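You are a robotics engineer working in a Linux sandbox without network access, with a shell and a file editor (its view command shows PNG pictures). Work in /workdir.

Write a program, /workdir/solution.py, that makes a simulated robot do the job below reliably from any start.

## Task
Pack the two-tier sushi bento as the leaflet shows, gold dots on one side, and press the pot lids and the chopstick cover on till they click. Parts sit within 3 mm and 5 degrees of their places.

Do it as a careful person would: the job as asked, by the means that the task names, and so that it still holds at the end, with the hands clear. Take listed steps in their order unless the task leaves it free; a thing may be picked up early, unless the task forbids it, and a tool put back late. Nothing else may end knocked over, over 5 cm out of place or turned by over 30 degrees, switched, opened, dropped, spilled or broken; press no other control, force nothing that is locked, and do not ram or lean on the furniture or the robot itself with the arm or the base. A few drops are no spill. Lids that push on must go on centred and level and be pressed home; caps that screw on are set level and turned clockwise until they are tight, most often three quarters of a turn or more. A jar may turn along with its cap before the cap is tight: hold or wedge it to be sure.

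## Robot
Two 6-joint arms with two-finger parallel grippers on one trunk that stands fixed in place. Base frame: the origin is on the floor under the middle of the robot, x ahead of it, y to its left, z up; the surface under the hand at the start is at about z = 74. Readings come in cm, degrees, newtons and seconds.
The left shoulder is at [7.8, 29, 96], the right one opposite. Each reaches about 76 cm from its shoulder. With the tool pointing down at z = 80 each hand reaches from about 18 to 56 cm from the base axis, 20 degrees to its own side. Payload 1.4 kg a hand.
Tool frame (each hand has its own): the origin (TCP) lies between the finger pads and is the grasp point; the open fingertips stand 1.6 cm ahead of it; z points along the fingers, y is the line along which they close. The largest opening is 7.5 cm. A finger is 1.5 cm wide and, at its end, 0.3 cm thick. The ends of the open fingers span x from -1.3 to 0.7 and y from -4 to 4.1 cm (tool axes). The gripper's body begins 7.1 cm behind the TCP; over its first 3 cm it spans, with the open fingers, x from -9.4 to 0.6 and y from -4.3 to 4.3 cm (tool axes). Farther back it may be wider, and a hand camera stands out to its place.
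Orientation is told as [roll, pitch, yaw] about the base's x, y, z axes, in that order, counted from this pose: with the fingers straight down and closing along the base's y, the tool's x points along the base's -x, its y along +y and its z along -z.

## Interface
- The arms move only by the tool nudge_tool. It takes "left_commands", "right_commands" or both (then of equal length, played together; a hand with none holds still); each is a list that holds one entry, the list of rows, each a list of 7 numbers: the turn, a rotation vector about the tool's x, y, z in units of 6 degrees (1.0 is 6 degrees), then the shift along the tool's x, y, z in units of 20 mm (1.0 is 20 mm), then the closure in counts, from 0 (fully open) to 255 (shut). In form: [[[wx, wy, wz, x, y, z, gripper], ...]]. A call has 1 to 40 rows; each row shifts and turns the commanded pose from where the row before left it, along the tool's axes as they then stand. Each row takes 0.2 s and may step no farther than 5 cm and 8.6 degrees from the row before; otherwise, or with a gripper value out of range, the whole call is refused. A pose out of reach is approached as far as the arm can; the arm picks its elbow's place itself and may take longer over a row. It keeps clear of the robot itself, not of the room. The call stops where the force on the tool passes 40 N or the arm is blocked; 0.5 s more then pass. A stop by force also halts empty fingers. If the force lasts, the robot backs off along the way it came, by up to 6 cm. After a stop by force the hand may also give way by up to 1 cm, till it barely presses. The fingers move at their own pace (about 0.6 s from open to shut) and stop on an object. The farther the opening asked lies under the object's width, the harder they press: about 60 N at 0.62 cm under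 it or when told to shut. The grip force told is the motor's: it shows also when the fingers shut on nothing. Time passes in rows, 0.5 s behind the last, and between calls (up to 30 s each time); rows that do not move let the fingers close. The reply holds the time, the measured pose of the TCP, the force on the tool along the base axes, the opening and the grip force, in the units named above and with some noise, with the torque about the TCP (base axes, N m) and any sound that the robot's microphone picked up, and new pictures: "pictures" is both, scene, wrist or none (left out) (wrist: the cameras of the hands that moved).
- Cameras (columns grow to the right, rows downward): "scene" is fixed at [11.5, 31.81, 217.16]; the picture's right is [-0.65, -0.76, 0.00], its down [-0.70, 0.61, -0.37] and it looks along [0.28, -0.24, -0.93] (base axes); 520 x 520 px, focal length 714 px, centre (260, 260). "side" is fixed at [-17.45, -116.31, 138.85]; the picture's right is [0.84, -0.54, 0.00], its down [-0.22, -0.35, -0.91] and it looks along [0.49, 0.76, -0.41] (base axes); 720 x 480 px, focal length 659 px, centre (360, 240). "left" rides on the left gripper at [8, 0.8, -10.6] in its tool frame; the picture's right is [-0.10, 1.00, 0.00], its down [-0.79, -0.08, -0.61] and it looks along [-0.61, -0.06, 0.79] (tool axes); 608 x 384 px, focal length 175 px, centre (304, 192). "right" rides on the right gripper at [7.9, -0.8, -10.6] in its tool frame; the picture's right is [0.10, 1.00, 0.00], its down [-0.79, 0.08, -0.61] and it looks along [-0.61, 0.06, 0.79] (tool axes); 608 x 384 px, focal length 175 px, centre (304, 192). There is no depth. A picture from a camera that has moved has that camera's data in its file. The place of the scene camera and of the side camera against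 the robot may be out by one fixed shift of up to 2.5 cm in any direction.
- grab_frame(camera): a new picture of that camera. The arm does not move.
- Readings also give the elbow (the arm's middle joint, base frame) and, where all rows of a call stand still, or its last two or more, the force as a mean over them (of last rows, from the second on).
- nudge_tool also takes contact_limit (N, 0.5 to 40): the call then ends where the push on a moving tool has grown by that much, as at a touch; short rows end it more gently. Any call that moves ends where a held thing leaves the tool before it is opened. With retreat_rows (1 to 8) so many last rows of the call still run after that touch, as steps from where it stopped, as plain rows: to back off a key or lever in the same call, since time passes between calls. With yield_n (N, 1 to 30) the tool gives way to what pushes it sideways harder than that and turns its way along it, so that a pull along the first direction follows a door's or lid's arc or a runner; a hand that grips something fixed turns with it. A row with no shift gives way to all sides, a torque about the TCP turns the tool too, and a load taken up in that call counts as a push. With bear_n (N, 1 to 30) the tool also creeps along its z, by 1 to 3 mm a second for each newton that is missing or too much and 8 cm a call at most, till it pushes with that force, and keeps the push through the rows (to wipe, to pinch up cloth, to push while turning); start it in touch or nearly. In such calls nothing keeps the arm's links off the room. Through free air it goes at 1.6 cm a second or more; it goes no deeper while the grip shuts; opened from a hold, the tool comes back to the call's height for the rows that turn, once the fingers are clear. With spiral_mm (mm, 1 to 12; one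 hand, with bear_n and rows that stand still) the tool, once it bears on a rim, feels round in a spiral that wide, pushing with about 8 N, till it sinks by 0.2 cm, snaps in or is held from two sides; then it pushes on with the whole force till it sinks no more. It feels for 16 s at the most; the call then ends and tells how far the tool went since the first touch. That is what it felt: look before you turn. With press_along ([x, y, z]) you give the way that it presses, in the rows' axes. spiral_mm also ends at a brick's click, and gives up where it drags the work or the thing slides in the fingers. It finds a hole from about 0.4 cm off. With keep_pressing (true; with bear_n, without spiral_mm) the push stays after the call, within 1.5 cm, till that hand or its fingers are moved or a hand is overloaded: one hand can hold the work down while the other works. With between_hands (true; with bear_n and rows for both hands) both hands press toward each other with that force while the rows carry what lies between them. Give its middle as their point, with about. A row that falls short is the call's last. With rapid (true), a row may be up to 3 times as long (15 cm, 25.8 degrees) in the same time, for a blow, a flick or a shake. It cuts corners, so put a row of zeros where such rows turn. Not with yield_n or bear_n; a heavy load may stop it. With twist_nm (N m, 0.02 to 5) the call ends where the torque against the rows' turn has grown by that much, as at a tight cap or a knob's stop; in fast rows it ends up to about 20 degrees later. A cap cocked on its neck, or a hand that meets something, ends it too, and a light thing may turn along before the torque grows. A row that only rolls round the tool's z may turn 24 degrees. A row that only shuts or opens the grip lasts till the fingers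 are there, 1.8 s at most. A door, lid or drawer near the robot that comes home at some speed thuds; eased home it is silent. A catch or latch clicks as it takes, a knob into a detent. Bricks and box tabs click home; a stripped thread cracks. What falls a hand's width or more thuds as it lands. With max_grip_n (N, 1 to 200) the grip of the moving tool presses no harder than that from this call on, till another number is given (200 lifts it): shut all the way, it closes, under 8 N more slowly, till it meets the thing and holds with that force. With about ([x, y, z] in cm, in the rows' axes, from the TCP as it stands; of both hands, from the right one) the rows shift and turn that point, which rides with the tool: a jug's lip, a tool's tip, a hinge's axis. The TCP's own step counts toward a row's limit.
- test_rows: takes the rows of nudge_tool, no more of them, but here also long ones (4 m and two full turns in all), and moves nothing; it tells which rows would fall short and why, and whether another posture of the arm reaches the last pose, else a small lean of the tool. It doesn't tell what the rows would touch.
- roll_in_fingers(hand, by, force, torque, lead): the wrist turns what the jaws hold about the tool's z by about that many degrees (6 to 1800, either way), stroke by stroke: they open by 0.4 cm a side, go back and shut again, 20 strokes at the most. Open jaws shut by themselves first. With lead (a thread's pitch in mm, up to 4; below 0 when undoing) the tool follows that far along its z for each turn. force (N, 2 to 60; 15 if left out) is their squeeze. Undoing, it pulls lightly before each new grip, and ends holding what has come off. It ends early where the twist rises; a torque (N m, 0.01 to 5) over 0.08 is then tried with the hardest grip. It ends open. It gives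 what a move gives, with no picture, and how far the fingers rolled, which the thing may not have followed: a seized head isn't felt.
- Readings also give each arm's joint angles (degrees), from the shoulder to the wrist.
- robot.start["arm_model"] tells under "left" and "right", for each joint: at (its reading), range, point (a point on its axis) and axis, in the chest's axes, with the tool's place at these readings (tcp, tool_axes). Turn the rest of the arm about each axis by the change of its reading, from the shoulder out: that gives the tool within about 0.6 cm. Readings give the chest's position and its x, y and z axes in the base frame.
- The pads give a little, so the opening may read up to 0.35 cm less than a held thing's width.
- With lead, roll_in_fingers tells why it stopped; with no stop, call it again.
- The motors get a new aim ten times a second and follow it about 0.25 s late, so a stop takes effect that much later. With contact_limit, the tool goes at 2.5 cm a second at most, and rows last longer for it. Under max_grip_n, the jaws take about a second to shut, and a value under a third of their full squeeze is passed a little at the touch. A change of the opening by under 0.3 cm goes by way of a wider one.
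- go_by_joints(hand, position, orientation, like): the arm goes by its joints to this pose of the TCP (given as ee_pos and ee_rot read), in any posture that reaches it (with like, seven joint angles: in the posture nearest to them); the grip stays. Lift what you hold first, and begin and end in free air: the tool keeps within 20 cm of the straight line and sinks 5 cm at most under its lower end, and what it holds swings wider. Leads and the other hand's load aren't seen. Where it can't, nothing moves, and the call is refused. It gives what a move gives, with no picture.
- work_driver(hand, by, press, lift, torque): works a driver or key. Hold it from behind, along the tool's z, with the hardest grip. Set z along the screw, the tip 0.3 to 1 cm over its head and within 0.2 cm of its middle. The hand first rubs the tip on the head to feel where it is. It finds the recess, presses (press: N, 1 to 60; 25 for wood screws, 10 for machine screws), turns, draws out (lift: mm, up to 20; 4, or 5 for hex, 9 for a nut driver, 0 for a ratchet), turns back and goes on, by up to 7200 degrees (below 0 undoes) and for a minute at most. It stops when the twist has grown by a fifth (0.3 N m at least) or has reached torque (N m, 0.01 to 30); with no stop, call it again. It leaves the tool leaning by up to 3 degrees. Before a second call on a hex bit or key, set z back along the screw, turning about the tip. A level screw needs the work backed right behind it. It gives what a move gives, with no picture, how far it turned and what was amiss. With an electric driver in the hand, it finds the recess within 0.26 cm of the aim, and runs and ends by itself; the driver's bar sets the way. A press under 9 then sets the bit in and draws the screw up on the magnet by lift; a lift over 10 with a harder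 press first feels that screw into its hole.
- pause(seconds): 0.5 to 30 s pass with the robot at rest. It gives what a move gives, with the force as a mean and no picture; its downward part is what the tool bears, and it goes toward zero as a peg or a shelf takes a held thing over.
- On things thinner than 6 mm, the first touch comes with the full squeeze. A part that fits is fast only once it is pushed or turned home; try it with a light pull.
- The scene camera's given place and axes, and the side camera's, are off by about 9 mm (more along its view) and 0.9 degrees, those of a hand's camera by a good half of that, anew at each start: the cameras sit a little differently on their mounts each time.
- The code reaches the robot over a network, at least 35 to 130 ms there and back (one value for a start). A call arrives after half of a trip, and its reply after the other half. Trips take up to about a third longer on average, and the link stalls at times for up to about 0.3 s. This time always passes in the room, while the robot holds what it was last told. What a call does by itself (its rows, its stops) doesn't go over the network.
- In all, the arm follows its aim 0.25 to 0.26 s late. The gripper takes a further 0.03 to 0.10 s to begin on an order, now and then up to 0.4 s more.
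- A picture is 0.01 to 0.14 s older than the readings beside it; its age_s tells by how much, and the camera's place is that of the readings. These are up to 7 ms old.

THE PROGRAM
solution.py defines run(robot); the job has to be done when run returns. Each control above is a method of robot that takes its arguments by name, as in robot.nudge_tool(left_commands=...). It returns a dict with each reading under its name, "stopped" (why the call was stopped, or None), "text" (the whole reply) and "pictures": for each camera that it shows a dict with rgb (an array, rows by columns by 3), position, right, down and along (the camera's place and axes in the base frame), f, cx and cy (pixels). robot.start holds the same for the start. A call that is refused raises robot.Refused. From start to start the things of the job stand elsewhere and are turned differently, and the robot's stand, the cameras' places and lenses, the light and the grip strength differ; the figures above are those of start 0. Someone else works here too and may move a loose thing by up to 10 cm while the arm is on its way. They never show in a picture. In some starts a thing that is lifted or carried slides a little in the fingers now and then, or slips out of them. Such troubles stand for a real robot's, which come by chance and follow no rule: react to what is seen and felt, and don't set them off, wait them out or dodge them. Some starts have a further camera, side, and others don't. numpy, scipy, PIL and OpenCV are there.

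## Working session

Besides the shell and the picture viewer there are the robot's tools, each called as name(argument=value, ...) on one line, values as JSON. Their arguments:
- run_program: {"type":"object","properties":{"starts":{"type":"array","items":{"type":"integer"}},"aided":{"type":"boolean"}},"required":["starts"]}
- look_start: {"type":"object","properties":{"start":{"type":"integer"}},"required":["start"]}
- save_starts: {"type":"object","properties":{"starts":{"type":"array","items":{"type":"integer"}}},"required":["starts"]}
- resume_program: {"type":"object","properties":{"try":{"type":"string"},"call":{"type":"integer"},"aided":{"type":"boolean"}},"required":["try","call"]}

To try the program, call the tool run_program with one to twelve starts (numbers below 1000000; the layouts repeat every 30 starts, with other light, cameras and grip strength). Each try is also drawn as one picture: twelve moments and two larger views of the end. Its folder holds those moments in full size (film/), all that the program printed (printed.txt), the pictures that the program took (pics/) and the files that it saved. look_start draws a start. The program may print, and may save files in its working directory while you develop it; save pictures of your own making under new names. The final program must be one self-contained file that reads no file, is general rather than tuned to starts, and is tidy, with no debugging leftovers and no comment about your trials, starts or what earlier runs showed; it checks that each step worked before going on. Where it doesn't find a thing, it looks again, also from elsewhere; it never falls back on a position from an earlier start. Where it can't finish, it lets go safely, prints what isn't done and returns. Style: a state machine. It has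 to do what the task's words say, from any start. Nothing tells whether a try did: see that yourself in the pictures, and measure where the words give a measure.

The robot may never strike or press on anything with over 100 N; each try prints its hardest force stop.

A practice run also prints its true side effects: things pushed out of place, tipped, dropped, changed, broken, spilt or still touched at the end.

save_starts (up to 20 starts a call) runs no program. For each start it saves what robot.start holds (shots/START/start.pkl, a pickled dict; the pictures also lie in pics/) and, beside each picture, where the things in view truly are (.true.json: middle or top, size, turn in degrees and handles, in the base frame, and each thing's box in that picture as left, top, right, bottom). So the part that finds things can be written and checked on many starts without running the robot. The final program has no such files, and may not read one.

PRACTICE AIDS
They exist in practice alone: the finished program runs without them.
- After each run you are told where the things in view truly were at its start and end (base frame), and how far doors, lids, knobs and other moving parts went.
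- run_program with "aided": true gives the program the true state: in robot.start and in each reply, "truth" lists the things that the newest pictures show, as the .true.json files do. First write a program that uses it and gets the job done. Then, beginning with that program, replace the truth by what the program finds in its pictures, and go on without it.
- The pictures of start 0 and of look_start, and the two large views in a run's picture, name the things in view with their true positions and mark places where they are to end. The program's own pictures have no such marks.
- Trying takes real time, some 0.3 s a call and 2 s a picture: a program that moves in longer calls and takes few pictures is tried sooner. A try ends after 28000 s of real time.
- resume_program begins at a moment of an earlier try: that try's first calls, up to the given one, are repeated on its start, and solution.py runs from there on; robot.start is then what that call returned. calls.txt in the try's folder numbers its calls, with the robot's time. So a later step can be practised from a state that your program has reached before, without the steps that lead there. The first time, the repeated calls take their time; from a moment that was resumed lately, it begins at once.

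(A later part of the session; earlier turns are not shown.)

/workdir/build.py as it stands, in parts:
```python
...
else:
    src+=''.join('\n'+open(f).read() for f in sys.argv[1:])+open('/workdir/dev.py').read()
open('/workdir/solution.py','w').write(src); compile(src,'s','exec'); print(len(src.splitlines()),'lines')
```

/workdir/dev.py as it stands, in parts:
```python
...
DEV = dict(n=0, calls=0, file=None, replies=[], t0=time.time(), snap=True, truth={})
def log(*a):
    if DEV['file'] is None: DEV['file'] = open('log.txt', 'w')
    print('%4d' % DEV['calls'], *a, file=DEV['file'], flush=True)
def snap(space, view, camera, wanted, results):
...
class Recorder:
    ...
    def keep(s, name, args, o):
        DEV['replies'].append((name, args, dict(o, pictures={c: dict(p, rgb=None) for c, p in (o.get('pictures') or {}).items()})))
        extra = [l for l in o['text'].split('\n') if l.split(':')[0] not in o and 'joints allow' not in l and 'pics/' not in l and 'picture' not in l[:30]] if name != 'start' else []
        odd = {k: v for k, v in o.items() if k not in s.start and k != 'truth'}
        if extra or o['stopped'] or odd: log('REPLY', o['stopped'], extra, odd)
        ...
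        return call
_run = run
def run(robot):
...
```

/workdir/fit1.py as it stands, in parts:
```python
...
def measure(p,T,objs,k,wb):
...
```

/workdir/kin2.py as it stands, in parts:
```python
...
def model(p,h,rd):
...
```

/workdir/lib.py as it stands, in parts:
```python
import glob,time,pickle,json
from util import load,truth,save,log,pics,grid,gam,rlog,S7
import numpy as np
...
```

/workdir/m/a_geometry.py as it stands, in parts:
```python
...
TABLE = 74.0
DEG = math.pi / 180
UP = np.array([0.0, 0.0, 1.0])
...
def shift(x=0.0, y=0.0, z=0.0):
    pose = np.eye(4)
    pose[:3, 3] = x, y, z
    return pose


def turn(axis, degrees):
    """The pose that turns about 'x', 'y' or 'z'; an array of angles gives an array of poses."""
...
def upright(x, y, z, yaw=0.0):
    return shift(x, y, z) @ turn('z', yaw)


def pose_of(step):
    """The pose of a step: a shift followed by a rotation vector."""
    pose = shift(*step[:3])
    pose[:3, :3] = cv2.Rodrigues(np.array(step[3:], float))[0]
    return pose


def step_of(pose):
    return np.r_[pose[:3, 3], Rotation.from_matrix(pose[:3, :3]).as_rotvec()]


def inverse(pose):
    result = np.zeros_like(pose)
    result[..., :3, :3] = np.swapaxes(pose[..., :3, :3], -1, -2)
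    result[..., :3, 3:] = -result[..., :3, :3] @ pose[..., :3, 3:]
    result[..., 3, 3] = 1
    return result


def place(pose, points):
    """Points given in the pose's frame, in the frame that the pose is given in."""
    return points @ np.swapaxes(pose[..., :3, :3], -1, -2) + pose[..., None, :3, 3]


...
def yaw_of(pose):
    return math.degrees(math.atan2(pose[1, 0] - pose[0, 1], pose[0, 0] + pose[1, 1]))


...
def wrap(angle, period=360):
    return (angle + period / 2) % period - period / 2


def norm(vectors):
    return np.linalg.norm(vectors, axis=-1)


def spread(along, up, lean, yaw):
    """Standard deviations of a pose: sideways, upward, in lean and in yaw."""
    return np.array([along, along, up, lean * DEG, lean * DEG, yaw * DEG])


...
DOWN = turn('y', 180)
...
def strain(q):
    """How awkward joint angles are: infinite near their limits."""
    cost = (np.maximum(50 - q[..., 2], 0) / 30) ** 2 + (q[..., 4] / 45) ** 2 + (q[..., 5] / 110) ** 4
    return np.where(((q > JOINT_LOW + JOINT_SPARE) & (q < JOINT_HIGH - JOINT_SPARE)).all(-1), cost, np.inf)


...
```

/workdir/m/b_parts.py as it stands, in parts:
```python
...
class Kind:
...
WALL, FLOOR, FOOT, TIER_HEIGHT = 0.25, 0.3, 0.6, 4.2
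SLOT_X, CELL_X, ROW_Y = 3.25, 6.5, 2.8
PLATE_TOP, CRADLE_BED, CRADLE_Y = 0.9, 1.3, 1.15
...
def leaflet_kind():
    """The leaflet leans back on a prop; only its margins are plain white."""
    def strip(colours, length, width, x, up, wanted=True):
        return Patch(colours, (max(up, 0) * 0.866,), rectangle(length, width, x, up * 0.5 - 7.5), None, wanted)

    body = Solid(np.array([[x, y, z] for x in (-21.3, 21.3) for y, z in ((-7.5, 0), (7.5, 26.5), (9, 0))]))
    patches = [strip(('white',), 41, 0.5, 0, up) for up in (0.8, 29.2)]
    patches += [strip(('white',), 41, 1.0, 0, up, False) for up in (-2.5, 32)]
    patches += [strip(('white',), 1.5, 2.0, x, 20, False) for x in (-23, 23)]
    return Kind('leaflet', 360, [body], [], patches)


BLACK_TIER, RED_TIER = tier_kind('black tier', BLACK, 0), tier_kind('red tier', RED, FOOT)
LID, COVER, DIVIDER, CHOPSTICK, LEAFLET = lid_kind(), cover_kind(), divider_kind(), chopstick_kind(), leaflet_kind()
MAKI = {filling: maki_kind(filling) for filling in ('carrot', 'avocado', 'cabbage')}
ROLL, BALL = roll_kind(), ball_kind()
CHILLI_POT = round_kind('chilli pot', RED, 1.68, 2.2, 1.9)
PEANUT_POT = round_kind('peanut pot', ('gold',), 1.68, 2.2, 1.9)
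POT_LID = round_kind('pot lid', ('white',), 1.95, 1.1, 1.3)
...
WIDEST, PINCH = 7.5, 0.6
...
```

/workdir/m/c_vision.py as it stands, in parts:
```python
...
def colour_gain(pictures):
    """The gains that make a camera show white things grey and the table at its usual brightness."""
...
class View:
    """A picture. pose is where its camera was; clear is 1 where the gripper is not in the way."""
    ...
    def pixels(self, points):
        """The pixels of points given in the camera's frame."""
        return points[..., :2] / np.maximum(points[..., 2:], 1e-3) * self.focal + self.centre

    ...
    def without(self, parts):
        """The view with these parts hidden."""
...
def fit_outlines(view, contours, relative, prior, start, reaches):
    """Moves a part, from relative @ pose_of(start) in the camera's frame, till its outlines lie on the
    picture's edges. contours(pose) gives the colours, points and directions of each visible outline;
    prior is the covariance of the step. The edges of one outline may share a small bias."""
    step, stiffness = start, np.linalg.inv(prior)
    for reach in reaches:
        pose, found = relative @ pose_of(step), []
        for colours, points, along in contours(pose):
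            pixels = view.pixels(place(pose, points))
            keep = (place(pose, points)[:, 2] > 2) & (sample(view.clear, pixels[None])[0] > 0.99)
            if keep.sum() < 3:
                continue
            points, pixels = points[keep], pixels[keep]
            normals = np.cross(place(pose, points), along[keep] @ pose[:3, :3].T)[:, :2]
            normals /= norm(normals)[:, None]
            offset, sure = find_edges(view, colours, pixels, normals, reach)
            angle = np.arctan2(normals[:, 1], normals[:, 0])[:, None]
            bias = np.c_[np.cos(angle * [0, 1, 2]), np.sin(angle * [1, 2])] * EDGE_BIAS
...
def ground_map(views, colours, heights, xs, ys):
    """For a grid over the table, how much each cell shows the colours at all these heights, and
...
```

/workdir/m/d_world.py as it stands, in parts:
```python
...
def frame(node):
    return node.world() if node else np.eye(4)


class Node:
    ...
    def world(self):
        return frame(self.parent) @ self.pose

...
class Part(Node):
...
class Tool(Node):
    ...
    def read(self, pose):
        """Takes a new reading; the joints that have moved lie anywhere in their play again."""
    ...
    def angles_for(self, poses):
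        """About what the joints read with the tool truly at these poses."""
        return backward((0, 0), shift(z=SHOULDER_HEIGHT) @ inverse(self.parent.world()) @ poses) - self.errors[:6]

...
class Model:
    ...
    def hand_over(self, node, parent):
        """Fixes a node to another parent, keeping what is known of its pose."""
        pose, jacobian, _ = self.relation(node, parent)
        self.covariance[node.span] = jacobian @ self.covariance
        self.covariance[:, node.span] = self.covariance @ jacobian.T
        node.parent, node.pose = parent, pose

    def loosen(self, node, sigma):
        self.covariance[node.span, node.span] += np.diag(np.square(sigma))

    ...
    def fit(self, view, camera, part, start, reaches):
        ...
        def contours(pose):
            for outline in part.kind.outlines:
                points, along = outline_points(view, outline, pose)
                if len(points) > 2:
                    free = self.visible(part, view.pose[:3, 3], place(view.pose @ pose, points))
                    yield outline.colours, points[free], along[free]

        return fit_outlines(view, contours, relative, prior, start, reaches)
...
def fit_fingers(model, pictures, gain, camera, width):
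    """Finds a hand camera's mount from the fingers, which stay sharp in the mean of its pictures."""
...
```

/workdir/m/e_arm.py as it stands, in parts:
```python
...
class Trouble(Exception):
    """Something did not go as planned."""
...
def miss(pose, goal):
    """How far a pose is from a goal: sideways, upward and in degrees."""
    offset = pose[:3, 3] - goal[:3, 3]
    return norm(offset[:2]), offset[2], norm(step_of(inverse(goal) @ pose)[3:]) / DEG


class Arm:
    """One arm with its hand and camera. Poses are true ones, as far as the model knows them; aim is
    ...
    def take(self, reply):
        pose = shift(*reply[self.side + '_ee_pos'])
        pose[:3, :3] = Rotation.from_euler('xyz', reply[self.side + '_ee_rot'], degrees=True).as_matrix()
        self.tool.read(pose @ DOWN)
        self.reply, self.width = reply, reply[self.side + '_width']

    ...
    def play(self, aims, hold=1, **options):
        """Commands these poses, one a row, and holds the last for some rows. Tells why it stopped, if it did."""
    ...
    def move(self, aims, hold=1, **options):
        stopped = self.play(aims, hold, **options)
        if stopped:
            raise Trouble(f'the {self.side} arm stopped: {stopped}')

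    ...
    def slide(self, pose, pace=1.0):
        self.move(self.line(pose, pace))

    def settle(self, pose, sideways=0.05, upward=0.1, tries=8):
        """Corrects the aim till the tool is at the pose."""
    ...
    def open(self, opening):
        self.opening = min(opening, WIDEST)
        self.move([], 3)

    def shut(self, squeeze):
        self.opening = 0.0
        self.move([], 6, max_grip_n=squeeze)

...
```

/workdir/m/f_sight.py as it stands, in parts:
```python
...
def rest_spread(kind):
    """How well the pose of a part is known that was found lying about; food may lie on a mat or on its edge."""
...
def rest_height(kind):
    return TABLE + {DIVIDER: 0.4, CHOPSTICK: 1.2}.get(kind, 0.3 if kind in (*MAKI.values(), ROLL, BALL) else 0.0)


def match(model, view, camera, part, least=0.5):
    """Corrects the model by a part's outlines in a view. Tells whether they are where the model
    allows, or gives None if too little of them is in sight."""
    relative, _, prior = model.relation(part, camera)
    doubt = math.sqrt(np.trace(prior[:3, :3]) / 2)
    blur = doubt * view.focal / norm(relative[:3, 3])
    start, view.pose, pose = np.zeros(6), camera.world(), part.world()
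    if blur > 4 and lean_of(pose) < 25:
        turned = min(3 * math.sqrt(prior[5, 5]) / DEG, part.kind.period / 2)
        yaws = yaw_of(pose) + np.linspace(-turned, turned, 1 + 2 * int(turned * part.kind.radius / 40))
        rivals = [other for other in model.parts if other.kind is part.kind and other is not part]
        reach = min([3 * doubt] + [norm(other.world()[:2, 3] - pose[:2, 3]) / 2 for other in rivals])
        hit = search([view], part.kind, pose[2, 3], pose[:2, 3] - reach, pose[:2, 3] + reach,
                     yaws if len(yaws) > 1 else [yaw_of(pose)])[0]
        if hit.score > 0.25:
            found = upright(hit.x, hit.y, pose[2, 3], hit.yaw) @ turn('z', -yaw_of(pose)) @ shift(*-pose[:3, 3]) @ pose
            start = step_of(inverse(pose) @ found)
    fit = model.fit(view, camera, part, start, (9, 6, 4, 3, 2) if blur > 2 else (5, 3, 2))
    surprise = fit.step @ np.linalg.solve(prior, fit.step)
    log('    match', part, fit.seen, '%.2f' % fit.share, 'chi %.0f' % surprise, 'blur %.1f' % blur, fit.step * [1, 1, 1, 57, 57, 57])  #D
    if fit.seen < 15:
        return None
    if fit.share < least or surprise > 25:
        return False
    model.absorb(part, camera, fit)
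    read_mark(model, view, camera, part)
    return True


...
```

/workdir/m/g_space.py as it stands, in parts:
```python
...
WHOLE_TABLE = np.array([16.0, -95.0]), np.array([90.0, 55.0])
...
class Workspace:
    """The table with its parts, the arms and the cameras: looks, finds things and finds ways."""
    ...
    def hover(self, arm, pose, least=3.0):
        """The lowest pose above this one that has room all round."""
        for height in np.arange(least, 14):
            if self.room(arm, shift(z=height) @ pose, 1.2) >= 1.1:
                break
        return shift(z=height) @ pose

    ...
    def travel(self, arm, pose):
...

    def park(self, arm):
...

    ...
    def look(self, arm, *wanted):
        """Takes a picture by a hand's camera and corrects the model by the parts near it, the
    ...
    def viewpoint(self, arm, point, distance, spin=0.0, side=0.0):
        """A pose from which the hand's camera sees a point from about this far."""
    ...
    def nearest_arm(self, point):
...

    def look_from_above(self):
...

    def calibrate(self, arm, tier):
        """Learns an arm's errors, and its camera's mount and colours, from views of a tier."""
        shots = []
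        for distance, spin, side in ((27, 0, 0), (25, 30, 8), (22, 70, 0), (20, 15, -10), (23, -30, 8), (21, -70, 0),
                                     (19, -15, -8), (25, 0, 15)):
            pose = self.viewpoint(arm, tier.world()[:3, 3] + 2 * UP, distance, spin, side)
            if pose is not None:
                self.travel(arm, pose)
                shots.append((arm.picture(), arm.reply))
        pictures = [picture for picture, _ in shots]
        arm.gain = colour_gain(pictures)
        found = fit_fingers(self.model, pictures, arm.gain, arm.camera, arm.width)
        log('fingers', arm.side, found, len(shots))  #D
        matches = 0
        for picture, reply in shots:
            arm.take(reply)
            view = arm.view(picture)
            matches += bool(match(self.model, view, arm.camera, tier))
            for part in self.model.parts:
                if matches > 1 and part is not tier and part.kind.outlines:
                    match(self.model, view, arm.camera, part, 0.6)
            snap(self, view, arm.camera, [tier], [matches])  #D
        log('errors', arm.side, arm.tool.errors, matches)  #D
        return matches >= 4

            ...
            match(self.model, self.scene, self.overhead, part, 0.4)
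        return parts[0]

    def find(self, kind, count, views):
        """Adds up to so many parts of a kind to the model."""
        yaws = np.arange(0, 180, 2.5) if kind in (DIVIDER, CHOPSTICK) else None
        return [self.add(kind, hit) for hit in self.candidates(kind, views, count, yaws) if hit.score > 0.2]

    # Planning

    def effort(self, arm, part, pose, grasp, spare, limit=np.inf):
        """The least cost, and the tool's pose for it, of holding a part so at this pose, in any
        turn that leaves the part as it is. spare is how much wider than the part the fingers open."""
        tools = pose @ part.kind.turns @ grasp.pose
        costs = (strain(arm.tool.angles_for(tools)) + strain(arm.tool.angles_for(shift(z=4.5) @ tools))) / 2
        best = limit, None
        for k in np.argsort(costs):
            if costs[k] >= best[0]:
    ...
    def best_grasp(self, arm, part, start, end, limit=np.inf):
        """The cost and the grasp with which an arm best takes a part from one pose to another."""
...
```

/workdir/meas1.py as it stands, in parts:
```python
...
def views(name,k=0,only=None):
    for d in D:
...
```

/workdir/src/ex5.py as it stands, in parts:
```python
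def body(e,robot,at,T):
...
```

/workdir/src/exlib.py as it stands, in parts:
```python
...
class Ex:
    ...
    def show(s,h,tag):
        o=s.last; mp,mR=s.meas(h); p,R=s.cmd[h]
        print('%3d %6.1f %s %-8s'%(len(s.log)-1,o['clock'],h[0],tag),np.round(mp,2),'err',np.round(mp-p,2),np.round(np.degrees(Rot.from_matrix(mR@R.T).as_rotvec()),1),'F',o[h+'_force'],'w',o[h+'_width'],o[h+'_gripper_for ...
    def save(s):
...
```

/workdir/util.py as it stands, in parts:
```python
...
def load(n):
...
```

```bash
cd /workdir && python3 - <<'E'
import re
def sub(f,a,b,n=1):
    s=open(f).read(); assert s.count(a)>=1,(f,a); open(f,'w').write(s.replace(a,b) if n==0 else s.replace(a,b,n))
sub('m/c_vision.py','''            pixels = view.pixels(place(pose, points))
            keep =''','''            pixels = view.pixels(place(pose, points))
            keep =''')
sub('m/d_world.py','''                    yield outline.colours, points[free], along[free]
''','''                    if free.any():
                        yield outline.colours, points[free], along[free]
''')
sub('m/b_parts.py','''    patches = [strip(('white',), 41, 0.5, 0, up) for up in (0.8, 29.2)]
    patches += [strip(('white',), 41, 1.0, 0, up, False) for up in (-2.5, 32)]
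    patches += [strip(('white',), 1.5, 2.0, x, 20, False) for x in (-23, 23)]
''','''    patches = [strip(('white',), 41, 0.5, 0, up) for up in (0.8, 29.2)] + [strip(('white',), 41, 1.0, 0, -2.5, False)]
    patches += [strip(('white',), 1.5, 2.0, x, 4, False) for x in (-23, 23)]
''')
sub('m/f_sight.py','''def match(model, view, camera, part, least=0.5):
    """Corrects the model by a part's outlines in a view. Tells whether they are where the model
    allows, or gives None if too little of them is in sight."""
''','''def measure(model, view, camera, part):
    """Fits a part's outlines in a view, and tells how surprising the result is."""
''')
sub('m/f_sight.py','''  #D
    if fit.seen < 15:''','''  #D
    return fit, surprise


def match(model, view, camera, part, least=0.5):
    """Corrects the model by a part's outlines in a view. Tells whether they are where the model
    allows, or gives None if too little of them is in sight."""
    fit, surprise = measure(model, view, camera, part)
    if fit.seen < 15:''')
s=open('m/g_space.py').read()
a=s.index('    def calibrate('); b=s.index('    # Planning')
s=s[:a]+'''    def calibrate(self, arm, part, kinds):
        """Learns an arm's errors, and its camera's mount and colours, from views of a large part;
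        they also tell which of these kinds it is."""
        shots = []
        for distance, spin, side in ((27, 0, 0), (25, 30, 8), (22, 70, 0), (20, 15, -10), (23, -30, 8), (21, -70, 0),
                                     (19, -15, -8), (25, 0, 15)):
            pose = self.viewpoint(arm, part.world()[:3, 3] + 2 * UP, distance, spin, side)
            if pose is not None:
                self.travel(arm, pose)
                shots.append((arm.picture(), arm.reply))
        if len(shots) < 4:
            raise Trouble(f'the {arm.side} camera cannot get near the {part}')
        pictures = [picture for picture, _ in shots]
        arm.gain = colour_gain(pictures)
        if not fit_fingers(self.model, pictures, arm.gain, arm.camera, arm.width):
            raise Trouble(f'the {arm.side} camera does not see its fingers')
        scores = dict.fromkeys(kinds, 0.0)
        for picture, reply in shots:
            arm.take(reply)
            for part.kind in kinds:
                fit, surprise = measure(self.model, arm.view(picture), arm.camera, part)
                scores[part.kind] += fit.share / (1 + surprise / 25) / len(shots)
        part.kind = max(kinds, key=scores.get)
        log('scores', arm.side, [(kind.name, round(score, 2)) for kind, score in scores.items()])  #D
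        if scores[part.kind] < 0.4:
            raise Trouble(f'the {arm.side} camera does not make out the {part}')
        for picture, reply in shots:
            arm.take(reply)
            view = arm.view(picture)
            result = match(self.model, view, arm.camera, part, 0.6)
            snap(self, view, arm.camera, [part], [result])  #D
        log('errors', arm.side, arm.tool.errors)  #D

    # Finding things

    def candidates(self, kind, views, count=1):
        """The best places for a part of this kind in what the known parts leave free of the views."""
        self.scene.pose = self.overhead.world()
        yaws = np.arange(-125, -54, 2.5) if kind is LEAFLET else np.arange(0, 180, 3) if kind.radius > 6 else None
        low = np.maximum(WHOLE_TABLE[0], (28, -99) if kind.radius > 11 else -99)
        return search([view.without(self.model.parts) for view in views], kind, rest_height(kind), low, WHOLE_TABLE[1], yaws, count)

    def add(self, kind, hit):
        log('found', kind.name, np.array(hit))  #D
        return Part(self.model, kind, upright(hit.x, hit.y, rest_height(kind), hit.yaw),
                    rest_spread(kind) + spread(2.5 if kind.radius > 9 else 0.5, 0, 0, 0))

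    def find(self, kind, count, views):
        """Adds up to so many parts of a kind to the model."""
        return [self.add(kind, hit) for hit in self.candidates(kind, views, count) if hit.score > 0.15]

'''+s[b:]
open('m/g_space.py','w').write(s)
sub('dev.py',"odd = {k: v for k, v in o.items() if k not in s.start and k != 'truth'}","odd = {k: v for k, v in o.items() if k not in s.start and k not in ('truth', 'taken') and 'mean force' not in k and 'joints allow' not in k}")
E
cat > m/h_task.py <<'E'


# -------------------------------------------------------------------------------------- the job

# A step puts a part of some kind on its seat in the frame of the host. From the entry height over the
# seat on it is a close fit. A part with a push has to be pressed on with that force.
Step = namedtuple('Step', 'kind host seat entry push', defaults=(0.0, 0.0))
# A move takes a part to a seat; with no host, that is a free spot from where another move can take it on.
Move = namedtuple('Move', 'cost arm grasp host seat')

UPPER_FLOOR = FOOT + FLOOR
STEPS = [
    *(Step(DIVIDER, BLACK_TIER, upright(x, 0, FLOOR, 90), 2.9) for x in (SLOT_X, -SLOT_X)),
    *(Step(MAKI[filling], BLACK_TIER, shift(x, y, FLOOR))
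      for filling, x in (('carrot', -CELL_X), ('avocado', 0), ('cabbage', CELL_X)) for y in (ROW_Y, -ROW_Y)),
    Step(RED_TIER, BLACK_TIER, shift(z=TIER_HEIGHT - FOOT), FOOT),
    Step(DIVIDER, RED_TIER, upright(SLOT_X, 0, UPPER_FLOOR, 90), 2.9),
    Step(CHILLI_POT, RED_TIER, shift(CELL_X, ROW_Y, UPPER_FLOOR), 0.5),
    Step(PEANUT_POT, RED_TIER, shift(CELL_X, -ROW_Y, UPPER_FLOOR), 0.5),
    *(Step(POT_LID, pot, shift(z=1.3), 0.9, 25) for pot in (CHILLI_POT, PEANUT_POT)),
    Step(ROLL, RED_TIER, shift(-6.3, 0, UPPER_FLOOR)),
    Step(BALL, RED_TIER, shift(-0.6, 0, UPPER_FLOOR)),
    Step(LID, RED_TIER, shift(z=TIER_HEIGHT), FOOT),
    *(Step(CHOPSTICK, LID, shift(0, y, CRADLE_BED), 1.2) for y in (CRADLE_Y, -CRADLE_Y)),
    Step(COVER, LID, shift(z=PLATE_TOP), 1.6, 25),
]


class State(Enum):
    SURVEY = auto()
    CHOOSE = auto()
    SEARCH = auto()
    LOCATE = auto()
    PLAN = auto()
    APPROACH = auto()
    GRASP = auto()
    CARRY = auto()
    SET_DOWN = auto()
    RELEASE = auto()
    PRESS = auto()
    CHECK = auto()
    RECOVER = auto()
    FINISH = auto()
    DONE = auto()


def nearest_turn(kind, seat, pose):
    """The seat, in the turn that leaves the part as it is and is nearest to this pose."""
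    angle = yaw_of(inverse(seat) @ pose)
    return seat @ turn('z', angle - wrap(angle, kind.period) if kind.period else angle)


class Job:
    """The state machine. Each state is a method that returns the next state."""

    def __init__(self, robot):
        self.robot, self.space = robot, Workspace(robot)
        self.model = self.space.model
        self.placed, self.troubles = [], []
        self.part = self.move = None

    def run(self, state):
        while state is not State.DONE:
            state = checkpoint(self, state)  #D
            try:
                state = getattr(self, state.name.lower())()
            except (Trouble, self.robot.Refused) as trouble:
                log('TROUBLE', trouble)  #D
                self.troubles.append(str(trouble))
                state = State.FINISH if len(self.troubles) > 3 else State.RECOVER

    @property
    def step(self):
        return STEPS[len(self.placed)]

    def parts(self, kind):
        return [part for part in self.model.parts if part.kind is kind]

    def goal(self):
        """Where the present move is to leave the part."""
        return nearest_turn(self.part.kind, frame(self.move.host) @ self.move.seat, self.part.world())

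    # States

    def survey(self):
        """Finds everything from above, and learns the errors of arms and cameras."""
        space = self.space
        space.look_from_above()
        space.find(LEAFLET, 1, [space.scene])
        dark = space.add(BLACK_TIER, min(space.candidates(LID, [space.scene], 2), key=lambda hit: abs(hit.y)))
        space.calibrate(space.right, dark, (BLACK_TIER, LID))
        match(self.model, space.scene, space.overhead, dark, 0.4)
        for kind in (LID if dark.kind is BLACK_TIER else BLACK_TIER, RED_TIER, COVER):
            for part in space.find(kind, 1, [space.scene]):
                match(self.model, space.scene, space.overhead, part, 0.4)
        kinds = [step.kind for step in STEPS]
        for kind in sorted(dict.fromkeys(kinds), key=lambda kind: kind is CHOPSTICK):
            if kinds.count(kind) > len(self.parts(kind)):
                space.find(kind, kinds.count(kind) - len(self.parts(kind)), [space.scene])
        snap(space, space.scene, space.overhead, [], [])  #D
        space.calibrate(space.left, dark, (dark.kind,))
        space.identify(self.parts(BLACK_TIER)[0])
        return State.CHOOSE

    def choose(self):
        """Takes up the next step, with the part for it that lies nearest to the bento."""
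        if len(self.placed) == len(STEPS):
            return State.FINISH
        loose = [part for part in self.parts(self.step.kind) if part not in self.placed]
        if not loose:
            return State.SEARCH
        self.part = min(loose, key=lambda part: norm(part.world()[:2, 3] - self.space.right.foot))
        return State.LOCATE

    def search(self):
        """Looks for a part that is not where it was."""
        space = self.space
        space.look_from_above()
        if not space.find(self.step.kind, 1, [space.scene]):
            raise Trouble(f'the {self.step.kind.name} is not to be found')
        return State.CHOOSE

    def locate(self):
        if not self.space.identify(self.part):
            self.model.parts.remove(self.part)
            return State.SEARCH
        return State.PLAN

    def plan(self):
        """Chooses the arm and the grasp, and a spot to set the part down on the way if one move will not do."""
        space, part, host = self.space, self.part, self.parts(self.step.host)[0]
        seat = host.world() @ self.step.seat
        moves = []
        for arm in space.arms:
            cost, grasp = space.best_grasp(arm, part, part.world(), seat)
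            moves.append(Move(cost, arm, grasp, host, self.step.seat))
        self.move = min(moves, key=lambda move: move.cost)
        if self.move.cost > 4:
            for spot in space.free_spots(part, seat):
                onward = 3 + min(space.best_grasp(arm, part, spot, seat, self.move.cost)[0] for arm in space.arms)
                for arm in space.arms:
                    cost, grasp = space.best_grasp(arm, part, part.world(), spot, self.move.cost - onward)
                    if cost + onward < self.move.cost:
                        self.move = Move(cost + onward, arm, grasp, None, spot)
        if self.move.grasp is None:
            raise Trouble(f'the {part} is out of reach')
        log('move', part, self.move.arm.side, '%.1f' % self.move.cost, self.move.host, step_of(self.move.grasp.pose @ DOWN) * [1, 1, 1, 57, 57, 57])  #D
        return State.APPROACH

    def approach(self):
        """Brings the open fingers about the part."""
        space, part, (_, arm, grasp, _, _) = self.space, self.part, self.move
        tool = space.effort(arm, part, part.world(), grasp, 1.6)[1]
        part.spin(yaw_of(inverse(part.world()) @ tool @ inverse(grasp.pose)))
        arm.opening = min(grasp.width + 1.6, WIDEST)
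        space.travel(arm, space.hover(arm, tool))
        for height in (min(part.kind.height, 3) + 0.3, 0):
            if not space.look(arm, part)[0] or miss(part.world() @ grasp.pose, tool)[0] > 2:
                return State.LOCATE
            arm.settle(shift(z=height) @ part.world() @ grasp.pose, 0.1)
        return State.GRASP

    def grasp(self):
        """Shuts the fingers, lifts the part a little and makes sure that it has come along."""
        space, part, (_, arm, grasp, _, _) = self.space, self.part, self.move
        space.look(arm, part)
        arm.settle(part.world() @ grasp.pose, 0.08)
        arm.shut(part.kind.squeeze)
        log('width', arm.width, grasp.width, arm.reply[arm.side + '_gripper_force'])  #D
        if abs(arm.width - grasp.width) > 0.6:
            raise Trouble(f'the fingers missed the {part}')
        self.model.hand_over(part, arm.tool)
        part.pose = pose_of(step_of(part.pose @ grasp.pose) * [1, 0, 1, 0, 1, 0]) @ inverse(grasp.pose)
        self.model.loosen(part, spread(0.1, 0.1, 2, 2))
        arm.held = part
        arm.slide(shift(z=2.0) @ arm.pose(), 0.5)
        if not space.look(arm, part)[0] or norm((part.pose @ grasp.pose)[:3, 3]) > 1.0:
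            raise Trouble(f'the {part} has not come along')
        log('in hand', step_of(part.pose @ grasp.pose) * [1, 1, 1, 57, 57, 57])  #D
        return State.CARRY

    def carry(self):
        space, part, (_, arm, grasp, host, seat) = self.space, self.part, self.move
        arm.slide(space.hover(arm, arm.pose(), 0))
        tool = space.effort(arm, part, frame(host) @ seat, grasp._replace(pose=inverse(part.pose)), 0.8)[1]
        if tool is None:
            tool = space.effort(arm, part, frame(host) @ seat, grasp, 0.8)[1]
        space.travel(arm, space.hover(arm, tool, 2))
        return State.SET_DOWN

    def align(self, height, within):
        """Brings the held part to this height over its seat, by sight."""
        arm, part, host = self.move.arm, self.part, self.move.host
        for attempt in range(5):
            results = self.space.look(arm, part, *([host] if host else []))
            aside, above, turned = miss(part.world(), shift(z=height) @ self.goal())
            log('  align %.2f: %.2f %.2f %.1f' % (height, aside, above, turned), results, step_of(inverse(self.goal()) @ part.world()) * [1, 1, 1, 57, 57, 57])  #D
            if results[0] is False:
                raise Trouble(f'the {part} is not in the hand')
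            if aside + turned * DEG * part.kind.radius / 2 < within and abs(above) < 0.25:
                return
            arm.settle(shift(z=height) @ self.goal() @ inverse(part.pose), 0.05)

    def lower(self, height):
        """Lowers the held part to this height over its seat; tells how high it is then."""
        arm, part = self.move.arm, self.part
        now = miss(part.world(), self.goal())[1]
        for level in np.linspace(now, height, 1 + math.ceil(max(now - height, 0.01) / 0.6))[1:]:
            arm.slide(shift(z=level) @ self.goal() @ inverse(part.pose), 0.4)
            aside, now, turned = miss(part.world(), self.goal())
            log('  lower %.2f: %.2f %.2f %.1f' % (level, aside, now, turned), arm.reply[arm.side + '_force'], 'lead', arm.aim[:3, 3] - arm.tool.reading[:3, 3])  #D
            if now > level + 0.4:
                break
        return now

    def set_down(self):
        """Aligns the part over its seat and lowers it; where it meets an edge it is lifted for another try."""
        arm, part = self.move.arm, self.part
        entry = self.step.entry if self.move.host else 0.0
        self.align(miss(part.world(), self.goal())[1], 0.2)
        for attempt in range(5):
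            self.align(entry + 0.5, 0.1 if entry else 0.15)
            self.lower(-0.2)
            self.lower(-0.2)
            self.space.look(arm, part, *([self.move.host] if self.move.host else []))
            height = miss(part.world(), self.goal())[1]
            log('  seated?', step_of(inverse(self.goal()) @ part.world()) * [1, 1, 1, 57, 57, 57])  #D
            if height < (0.25 if entry else 0.5) or self.step.push:
                return State.RELEASE
            arm.slide(shift(z=entry + 0.6) @ self.goal() @ inverse(part.pose))
        raise Trouble(f'the {part} does not go in')

    def release(self):
        space, part, (_, arm, grasp, host, _) = self.space, self.part, self.move
        self.model.hand_over(part, host)
        arm.held = None
        self.model.loosen(part, spread(0.15, 0.15, 2, 2))
        arm.open(arm.width + 1.0)
        arm.slide(shift(z=2.5) @ arm.pose(), 0.5)
        arm.slide(space.hover(arm, arm.pose(), 1))
        if host is None:
            return State.LOCATE
        return State.PRESS if self.step.push else State.CHECK

    def press(self):
        """Presses the part home with the shut fingers."""
        space, part, arm = self.space, self.part, self.move.arm
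        space.look(arm, part, self.move.host)
        arm.shut(20)
        top = part.world()[:3, 3] + part.kind.height * UP
        bearing = math.degrees(math.atan2(top[1] - arm.foot[1], top[0] - arm.foot[0]))
        for pitch in (0, 10, 20, 30):
            tool = upright(*top, bearing) @ turn('y', -pitch) @ DOWN @ shift(z=-1.6)
            if strain(arm.tool.angles_for(shift(z=2) @ tool)) < 1:
                break
        space.travel(arm, shift(z=3) @ tool)
        space.look(arm, part, self.move.host)
        tool[:3, 3] += part.world()[:3, 3] + part.kind.height * UP - top
        arm.settle(shift(z=0.3) @ tool, 0.1)
        arm.play([], 25, bear_n=self.step.push, press_along=[*map(float, -arm.pose()[2, :3])])
        log('pressed', miss(arm.pose(), tool), arm.reply[arm.side + '_force'], arm.reply['text'][:0])  #D
        arm.aim = arm.tool.reading
        arm.slide(shift(z=4) @ tool)
        arm.open(WIDEST)
        return State.CHECK

    def check(self):
        """Measures by sight how the part sits."""
        part, (_, arm, _, host, _) = self.part, self.move
        results = self.space.look(arm, part, host)
        aside, above, turned = miss(part.world(), self.goal())
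        log('CHECK', part, results, step_of(inverse(self.goal()) @ part.world()) * [1, 1, 1, 57, 57, 57])  #D
        self.placed.append(part)
        self.troubles = []
        return State.CHOOSE

    def recover(self):
        return State.FINISH

    def finish(self):
        for arm in self.space.arms:
            if not arm.held:
                self.space.park(arm)
        for step in STEPS[len(self.placed):][:1]:
            print('Not done:', step.kind.name, self.troubles)
        return State.DONE


def run(robot):
    Job(robot).run(State.SURVEY)
E
python3 - <<'E'
s=open('/workdir/m/g_space.py').read()
s=s.replace('''    # Planning
''','''    def identify(self, part):
        """Takes a close look at a part, from both sides if that is needed to tell which way round it lies."""
        for side, spin in ((0, 0), (1, 0), (-1, 0), (1, 40), (-1, -40), (1, -40), (-1, 40)):
            point = place(part.world(), np.array([[0, side * part.kind.radius, part.kind.height / 2]]))[0]
            arm = self.nearest_arm(point)
            pose = self.viewpoint(arm, point, 15 + part.kind.height, spin)
            if pose is None:
                continue
            arm.opening = WIDEST
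            self.travel(arm, pose)
            seen = self.look(arm, part)[0]
            if seen is False:
                return False
            if seen and (part.kind.mark is None or part.facing > 0.9):
                return True
        return False

    def free_spots(self, part, seat):
        """Poses on bare table in which a part can be set down on its way to a seat."""
        self.look_from_above()
        xs, ys = (np.arange(a, b, 0.5, np.float32) for a, b in zip(*WHOLE_TABLE))
        bare = ground_map([self.scene], ('table', 'sheen'), [TABLE], xs, ys)[0]
        bare = (cv2.medianBlur(bare, 3) > 0.5).astype(np.uint8)
        inside, plans = np.zeros_like(bare), []
        for other in self.model.parts:
            plans.append(((place(other.world(), other.kind.body.corners)[:, :2] - WHOLE_TABLE[0]) * 2).astype(np.int32))
            cv2.fillConvexPoly(bare, cv2.convexHull(plans[-1]), int(other is part))
        cv2.fillConvexPoly(inside, cv2.convexHull(np.vstack(plans)), 1)
        room = cv2.distanceTransform(bare * inside, cv2.DIST_L2, 5) / 2
        grid = np.stack(np.meshgrid(xs, ys), -1)
        feet = [self.nearest_arm(pose[:3, 3]).foot for pose in (part.world(), seat)]
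        cost = np.maximum(*(np.abs(norm(grid - foot) - 42) for foot in feet)) + 4 * np.maximum(part.kind.radius + 3 - room, 0)
        cost[room < part.kind.radius + 0.8] = np.inf
        spots = []
        for _ in range(4):
            spot = grid.reshape(-1, 2)[cost.argmin()]
            if np.isfinite(cost.min()):
                spots += [upright(*spot, TABLE, yaw) for yaw in np.arange(0, part.kind.period or 1, 30)]
            cost[norm(grid - spot) < 5] = np.inf
        return spots

    # Planning
''')
open('/workdir/m/g_space.py','w').write(s)
s=open('/workdir/dev.py').read()
a=s.index('_run = run')
s=s[:a]+'''import sys, types, traceback, io
KINDS = {k.name: k for k in [BLACK_TIER, RED_TIER, LID, COVER, DIVIDER, CHOPSTICK, LEAFLET, ROLL, BALL, CHILLI_POT, PEANUT_POT, POT_LID, *MAKI.values()]}
class Keeper(pickle.Pickler):
    def persistent_id(s, o):
        if isinstance(o, Kind): return 'K' + o.name
        if isinstance(o, Recorder): return 'R'
        if isinstance(o, type) and globals().get(o.__name__) is o and o.__module__ == Part.__module__: return 'C' + o.__name__
class Loader(pickle.Unpickler):
    def persistent_load(s, i): return KINDS[i[1:]] if i[0] == 'K' else DEV['robot'] if i == 'R' else globals()[i[1:]]
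View.__getstate__ = lambda s: dict(s.__dict__, maps={})
Workspace.__getstate__ = lambda s: dict(s.__dict__, recent=[], scene=None)
Arm.__getstate__ = lambda s: dict(s.__dict__, reply=dict(s.reply, pictures=None))
def checkpoint(job, state):
    log('STATE', state.name, len(job.placed), job.part, 'real %.0f' % (time.time() - DEV['t0']))
    if state.name != 'SURVEY':
        with open('k%04d_%s.pkl' % (DEV['calls'], state.name), 'wb') as f: Keeper(f).dump((job, state.name, DEV['calls']))
    return hook(job, state) if 'hook' in globals() else state
_run = run
def run(robot):
    DEV['robot'] = rec = Recorder(robot)
    try:
        if 'RESUME' in globals():
            job, name, DEV['calls'] = Loader(open(RESUME, 'rb')).load()
            job.space.scene = View(dict(rgb=np.zeros((520, 520, 3)), f=700, cx=260, cy=260), 1, np.eye(4))
            job.run(State[name])
        else: _run(rec)
    except Exception:
        log(traceback.format_exc()); print('CRASH', traceback.format_exc()[-200:])
    finally:
        log('real time', time.time() - DEV['t0'], 'cpu', time.process_time())
        if DEV['snap'] is True: pickle.dump(DEV['replies'], open('replies.pkl', 'wb'))
'''
open('/workdir/dev.py','w').write(s)
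E
sed -i 's/^from util import load,truth,save,log,pics/from util import load,truth,save,pics/' lib.py; sed -i "s/^np.set_printoptions.*/&\ndef log(*a): pass\nsnap=log/" lib.py
python3 build.py; df -h /workdir | tail -1
```

```text
1703 lines
/dev/vda        252G  3.0G   79G   4% /
```

run_program(starts=[3,10])

```text
start 3: the program ran to its end; ended at 58 s after 22 calls; force stops 0; side effects: none; picture: runs/011_start3/film.png
truly, at the start (base frame, cm): black bento tier middle [49.1, -21.3, 76.1], turned -95.0 degrees; red bento tier middle [56.7, -47.8, 76.4], turned -83.0 degrees; bento divider middle [30.4, 17.7, 75.9], turned -87.0 degrees; bento divider middle [33.5, 17.9, 75.9], turned -87.0 degrees; bento divider middle [36.7, 18.1, 75.9], turned -87.0 degrees; carrot maki middle [59.3, -2.1, 75.9], turned -13.0 degrees; carrot maki middle [44.2, 21.1, 75.6], turned 0.0 degrees; avocado maki middle [30.8, -7.4, 75.3], turned -135.0 degrees; avocado maki middle [29.9, 5.7, 75.3], turned 92.0 degrees; cabbage maki middle [53.2, -3.4, 75.9], turned -134.0 degrees; cabbage maki middle [56.2, 27.8, 75.3], turned -78.0 degrees; rice paper roll middle [43.4, -0.6, 75.5], turned 177.0 degrees; rice ball middle [46.6, 11.5, 75.9], turned 179.0 degrees; peanut sauce pot middle [31.7, -59.0, 75.1], turned 1.0 degrees; chilli sauce pot middle [44.5, -62.9, 75.1], turned 96.0 degrees; bento lid middle [38.8, -44.4, 75.2], turned -83.0 degrees
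truly, at the end (base frame, cm): black bento tier middle [49.1, -21.3, 76.1], turned -95.0 degrees; red bento tier middle [56.7, -47.8, 76.4], turned -83.0 degrees; bento divider middle [30.4, 17.7, 75.9], turned -87.0 degrees; bento divider middle [33.5, 17.9, 75.9], turned -87.0 degrees; bento divider middle [36.7, 18.1, 75.9], turned -87.0 degrees; carrot maki middle [59.3, -2.1, 75.9], turned -13.0 degrees; carrot maki middle [44.2, 21.1, 75.6], turned 0.0 degrees; avocado maki middle [30.8, -7.4, 75.3], turned -135.0 degrees; avocado maki middle [29.9, 5.7, 75.3], turned 92.0 degrees; cabbage maki middle [53.2, -3.4, 75.9], turned -134.0 degrees; cabbage maki middle [56.2, 27.8, 75.3], turned -78.0 degrees; rice paper roll middle [43.4, -0.6, 75.5], turned 177.0 degrees; rice ball middle [46.6, 11.5, 75.9], turned 179.0 degrees; peanut sauce pot middle [31.7, -59.0, 75.1], turned 1.0 degrees; chilli sauce pot middle [44.5, -62.9, 75.1], turned 96.0 degrees; bento lid middle [38.8, -44.4, 75.2], turned -83.0 degrees
Not done: divider ['the left arm stopped: stopped in row 7 (left hand): the arm was blocked; the commanded pose is now the measured one']

start 10: the program ran to its end; ended at 32 s after 19 calls; force stops 0; side effects: none; picture: runs/011_start10/film.png
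truly, at the start (base frame, cm): black bento tier middle [42.5, -25.0, 76.1], turned -90.0 degrees; red bento tier middle [53.8, -49.0, 76.4], turned -79.0 degrees; bento divider middle [24.5, 15.1, 75.9], turned -97.0 degrees; bento divider middle [27.6, 14.7, 75.9], turned -97.0 degrees; bento divider middle [30.8, 14.3, 75.9], turned -97.0 degrees; carrot maki middle [62.0, 13.3, 75.3], turned 131.0 degrees; carrot maki middle [61.7, 0.8, 75.3], turned -146.0 degrees; avocado maki middle [52.2, -2.3, 75.9], turned -148.0 degrees; avocado maki middle [40.5, 22.4, 75.3], turned -71.0 degrees; cabbage maki middle [36.1, -11.5, 75.3], turned -87.0 degrees; cabbage maki middle [40.0, 0.2, 75.6], turned 16.0 degrees; rice paper roll middle [44.6, 9.1, 76.1], turned 111.0 degrees; rice ball middle [26.6, -2.4, 75.7], turned -84.0 degrees; peanut sauce pot middle [30.5, -63.5, 75.1], turned -22.0 degrees; chilli sauce pot middle [39.0, -75.1, 75.1], turned -25.0 degrees; bento lid middle [33.7, -46.4, 75.2], turned 0.0 degrees
truly, at the end (base frame, cm): black bento tier middle [42.5, -25.0, 76.1], turned -90.0 degrees; red bento tier middle [53.8, -49.0, 76.4], turned -79.0 degrees; bento divider middle [24.5, 15.1, 75.9], turned -97.0 degrees; bento divider middle [27.6, 14.7, 75.9], turned -97.0 degrees; bento divider middle [30.8, 14.3, 75.9], turned -97.0 degrees; carrot maki middle [62.0, 13.3, 75.3], turned 131.0 degrees; carrot maki middle [61.7, 0.8, 75.3], turned -146.0 degrees; avocado maki middle [52.2, -2.3, 75.9], turned -148.0 degrees; avocado maki middle [40.5, 22.4, 75.3], turned -71.0 degrees; cabbage maki middle [36.1, -11.5, 75.3], turned -87.0 degrees; cabbage maki middle [40.0, 0.2, 75.6], turned 16.0 degrees; rice paper roll middle [44.6, 9.1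, 76.1], turned 111.0 degrees; rice ball middle [26.6, -2.4, 75.7], turned -84.0 degrees; peanut sauce pot middle [30.5, -63.5, 75.1], turned -22.0 degrees; chilli sauce pot middle [39.0, -75.1, 75.1], turned -25.0 degrees; bento lid middle [33.7, -46.4, 75.2], turned 0.0 degrees
Not done: divider ['the left arm stopped: stopped in row 21 (left hand): the arm was blocked (forearm on something outside); the commanded pose is now the measured one', 'the left arm stopped: stopped in row 4 (left hand): the arm was blocked (forearm on something outside); the commanded pose is now the measured one', 'the left arm stopped: stopped in row 5 (left hand): the arm was blocked; the commanded pose is now the measured one', 'the left arm stopped: stopped in row 4 (left hand): the arm was blocked (forearm on something outside); the commanded pose is now the measured one', 'the left arm stopped: stopped in row 4 (left hand): the arm was blocked; the commanded pose is now the measured one', 'the left arm stopped: stopped in row 4 (left hand): the arm was blocked (forearm on something outside); the commanded pose is now the measured one', 'the left arm stopped: stopped in row 3 (left hand): the arm was blocked (forearm on something outside); the commanded pose is now the measured one', 'the left arm stopped: stopped in row 4 (left hand): the arm was blocked; the commanded pose is now the measured one', 'the left arm stopped: stopped in row 4 (left hand): the arm was blocked; the commanded pose is now the measured one', 'the left arm stopped: stopped in row 4 (left hand): the arm was blocked (forearm on something outside); the commanded pose is now the measured one', 'the left arm stopped: stopped in row 4 (left hand): the arm was blocked; the commanded pose is now the measured one', 'the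 left arm stopped: stopped in row 4 (left hand): the arm was blocked; the commanded pose is now the measured one', 'the left arm stopped: stopped in row 4 (left hand): the arm was blocked; the commanded pose is now the measured one', 'the left arm stopped: stopped in row 5 (left hand): the arm was blocked (forearm on something outside); the commanded pose is now the measured one', 'the left arm stopped: stopped in row 5 (left hand): the arm was blocked; the commanded pose is now the measured one', 'the left arm stopped: stopped in row 5 (left hand): the arm was blocked; the commanded pose is now the measured one', 'the left arm stopped: stopped in row 4 (left hand): the arm was blocked (forearm on something outside); the commanded pose is now the measured one']
```

```bash
cd /workdir && cat > tl.py <<'E'
import pickle,sys,numpy as np
np.set_printoptions(precision=1,suppress=True,linewidth=200)
L=pickle.load(open(f'/workdir/runs/{sys.argv[1]}/replies.pkl','rb')); h=sys.argv[2]
for i in range(int(sys.argv[3]),min(len(L),int(sys.argv[4])+1)):
    n,a,o=L[i]
    if h+'_ee_pos' in o: print(i,n[:5],[k for k in a if 'comm' in k][:1],np.array(o[h+'_ee_pos']),np.array(o[h+'_ee_rot']),'F',np.array(o[h+'_force']),'w',o[h+'_width'],'el',np.array(o[h+'_elbow']),np.array(o[h+'_joint angles']),(o['stopped'] or '')[:20])
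E
python3 tl.py 011_start10 left 0 4; python3 tl.py 011_start3 left 0 3;  python3 tl.py 011_start3 left 19 23; head -30 runs/011_start3/log.txt | cut -c1-180
```

```text
0 start [] [26.8  5.3 96.2] [-0.3  0.1 -0.1] F [ 0.3 -0.2  0. ] w 7.5 el [ 13.3  23.  121.5] [44.4 17.7  0.  88.1 74.1 89.7 44.2] 
1 nudge ['right_commands'] [26.8  5.3 96.2] [-0.3  0.1 -0.1] F [ 0.  -0.5  0.3] w 7.5 el [ 13.3  23.  121.5] [44.3 17.7  0.  88.1 74.1 89.7 44.2] 
2 nudge ['left_commands'] [22.4 46.6 99.1] [-1.3 -6.8 60.3] F [-1.  -0.1 -0.2] w 7.5 el [  5.7  29.7 122.3] [-47.5  -5.4   0.  106.6  71.9  90.3  12.7] stopped in row 21 (l
3 nudge ['left_commands'] [21.5 46.5 99.2] [-1.  -6.6 60.9] F [ 0.2 -0.2  0.8] w 7.5 el [  5.3  29.1 122.2] [-48.8  -6.6   0.  107.4  72.5  90.4  12. ] stopped in row 4 (le
4 nudge ['left_commands'] [19.1 46.1 99.6] [-0.5 -5.7 62.5] F [-0.2  0.2  0.7] w 7.5 el [  4.5  28.  121.9] [-52.7  -9.8   0.  109.1  75.   90.5   9.8] stopped in row 5 (le
0 start [] [26.9  5.3 96.3] [-0.2 -0.4 -0.2] F [-0.2 -0.3  0.1] w 7.49 el [ 13.2  22.9 121.4] [44.4 17.6  0.  88.  74.  90.1 44.2] 
1 nudge ['right_commands'] [26.9  5.3 96.3] [-0.2 -0.4 -0.2] F [-0.4 -0.5  0.4] w 7.49 el [ 13.2  22.9 121.4] [44.4 17.6  0.  88.  73.9 90.1 44.2] 
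2 nudge ['left_commands'] [ 7.9 50.  99.3] [  0.2 -10.   84.8] F [0.2 0.2 0. ] w 7.49 el [  5.3  25.  121.3] [-84.4 -15.    0.  113.6  71.4  90.3   0.4] 
19 nudge ['right_commands'] [ 7.9 50.  99.3] [  0.2 -10.   84.9] F [0.1 0.3 0.4] w 7.49 el [  5.3  25.  121.3] [-84.5 -15.1   0.  113.7  71.4  90.3   0.4] 
20 nudge ['right_commands'] [ 7.9 50.  99.3] [ 0.2 -9.9 85. ] F [1.4 0.  0.6] w 7.49 el [  5.3  25.  121.3] [-84.5 -15.1   0.  113.7  71.4  90.3   0.4] 
21 nudge ['left_commands'] [13.7 52.5 99.6] [  0.1 -12.1  71.7] F [-0.3 -0.1 -1.1] w 7.49 el [  5.2  28.1 122. ] [-71.1  -8.9   0.  108.3  68.5  90.3   0.6] stopped in row 7 (le
22 nudge ['left_commands'] [ 7.8 50.2 99.3] [  0.  -10.1  84.9] F [0.3 1.2 0.6] w 7.49 el [  5.8  25.2 121.4] [-84.9 -14.8   0.  113.5  71.2  90.1   0. ] 
   0 STATE SURVEY 0 None real 0
   3 found leaflet [  0.6   76.6  -25.25 -92.5 ]
   3 found black tier [  0.74  46.9  -18.95  84.  ]
  19     match black tier 115 0.91 chi 2 blur 18.9 [-1.99 -2.03 -0.39  0.84 -1.08 -2.62]
  19     match lid 96 0.69 chi 2 blur 18.9 [-0.57 -3.91 -0.19 -0.47  0.01 -3.28]
  19     match black tier 150 0.92 chi 2 blur 20.3 [-2.13 -1.91 -0.22  1.21 -0.1  -2.76]
  19     match lid 140 0.99 chi 48 blur 20.3 [-2.14 -1.98  2.98  1.04 -0.19 -2.76]
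  19     match black tier 115 0.89 chi 2 blur 23.1 [-2.27 -1.8  -0.41  0.8   0.08 -2.61]
  19     match lid 123 0.61 chi 0 blur 23.1 [-0.13 -1.   -0.09  0.46  0.05 -2.6 ]
  19     match black tier 118 0.86 chi 2 blur 24.4 [-2.26 -1.98 -0.37  0.57 -1.38 -2.82]
  19     match lid 138 0.24 chi 0 blur 24.4 [-0.75 -0.85 -0.04 -0.49 -0.28 -3.19]
  19     match black tier 109 0.87 chi 3 blur 21.8 [-1.97 -2.44 -0.19  1.31 -1.57 -2.89]
  19     match lid 150 0.21 chi 1 blur 21.8 [ 0.16 -1.99 -0.33 -0.86  1.4  -3.98]
  19     match black tier 118 0.84 chi 3 blur 23.6 [-2.04 -2.63 -0.19  0.53 -1.52 -2.77]
  19     match lid 153 0.25 chi 1 blur 23.6 [-1.31 -1.95  0.09 -0.52 -0.59 -2.98]
  19     match black tier 121 0.84 chi 2 blur 25.4 [-1.93 -2.27 -0.3   0.78 -1.51 -2.48]
  19     match lid 115 0.30 chi 1 blur 25.4 [-0.65 -0.9   0.25  0.21 -0.54 -2.71]
  19     match black tier 166 0.92 chi 2 blur 20.4 [-2.05 -1.99 -0.07  1.62 -0.39 -2.74]
  19     match lid 155 1.00 chi 46 blur 20.4 [-2.07 -2.09  3.13  1.67 -0.53 -2.73]
  19 scores right [('black tier', np.float64(0.81)), ('lid', np.float64(0.36))]
  19     match black tier 115 0.91 chi 2 blur 18.9 [-1.99 -2.03 -0.39  0.84 -1.08 -2.62]
  19   snap 1 ['black tier'] [True]
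  19     match black tier 150 0.92 chi 2 blur 2.8 [-0.08  0.09  0.09  0.15  0.67 -0.15]
  19   snap 2 ['black tier'] [True]
  19     match black tier 115 0.89 chi 0 blur 2.6 [ 0.04  0.03 -0.02  0.01  0.19  0.15]
  19   snap 3 ['black tier'] [True]
  19     match black tier 118 0.85 chi 1 blur 2.2 [-0.12 -0.05  0.   -0.08 -0.31 -0.25]
  19   snap 4 ['black tier'] [True]
  19     match black tier 110 0.88 chi 1 blur 2.0 [ 0.08 -0.14  0.04  0.1  -0.23 -0.1 ]
  19   snap 5 ['black tier'] [True]
```

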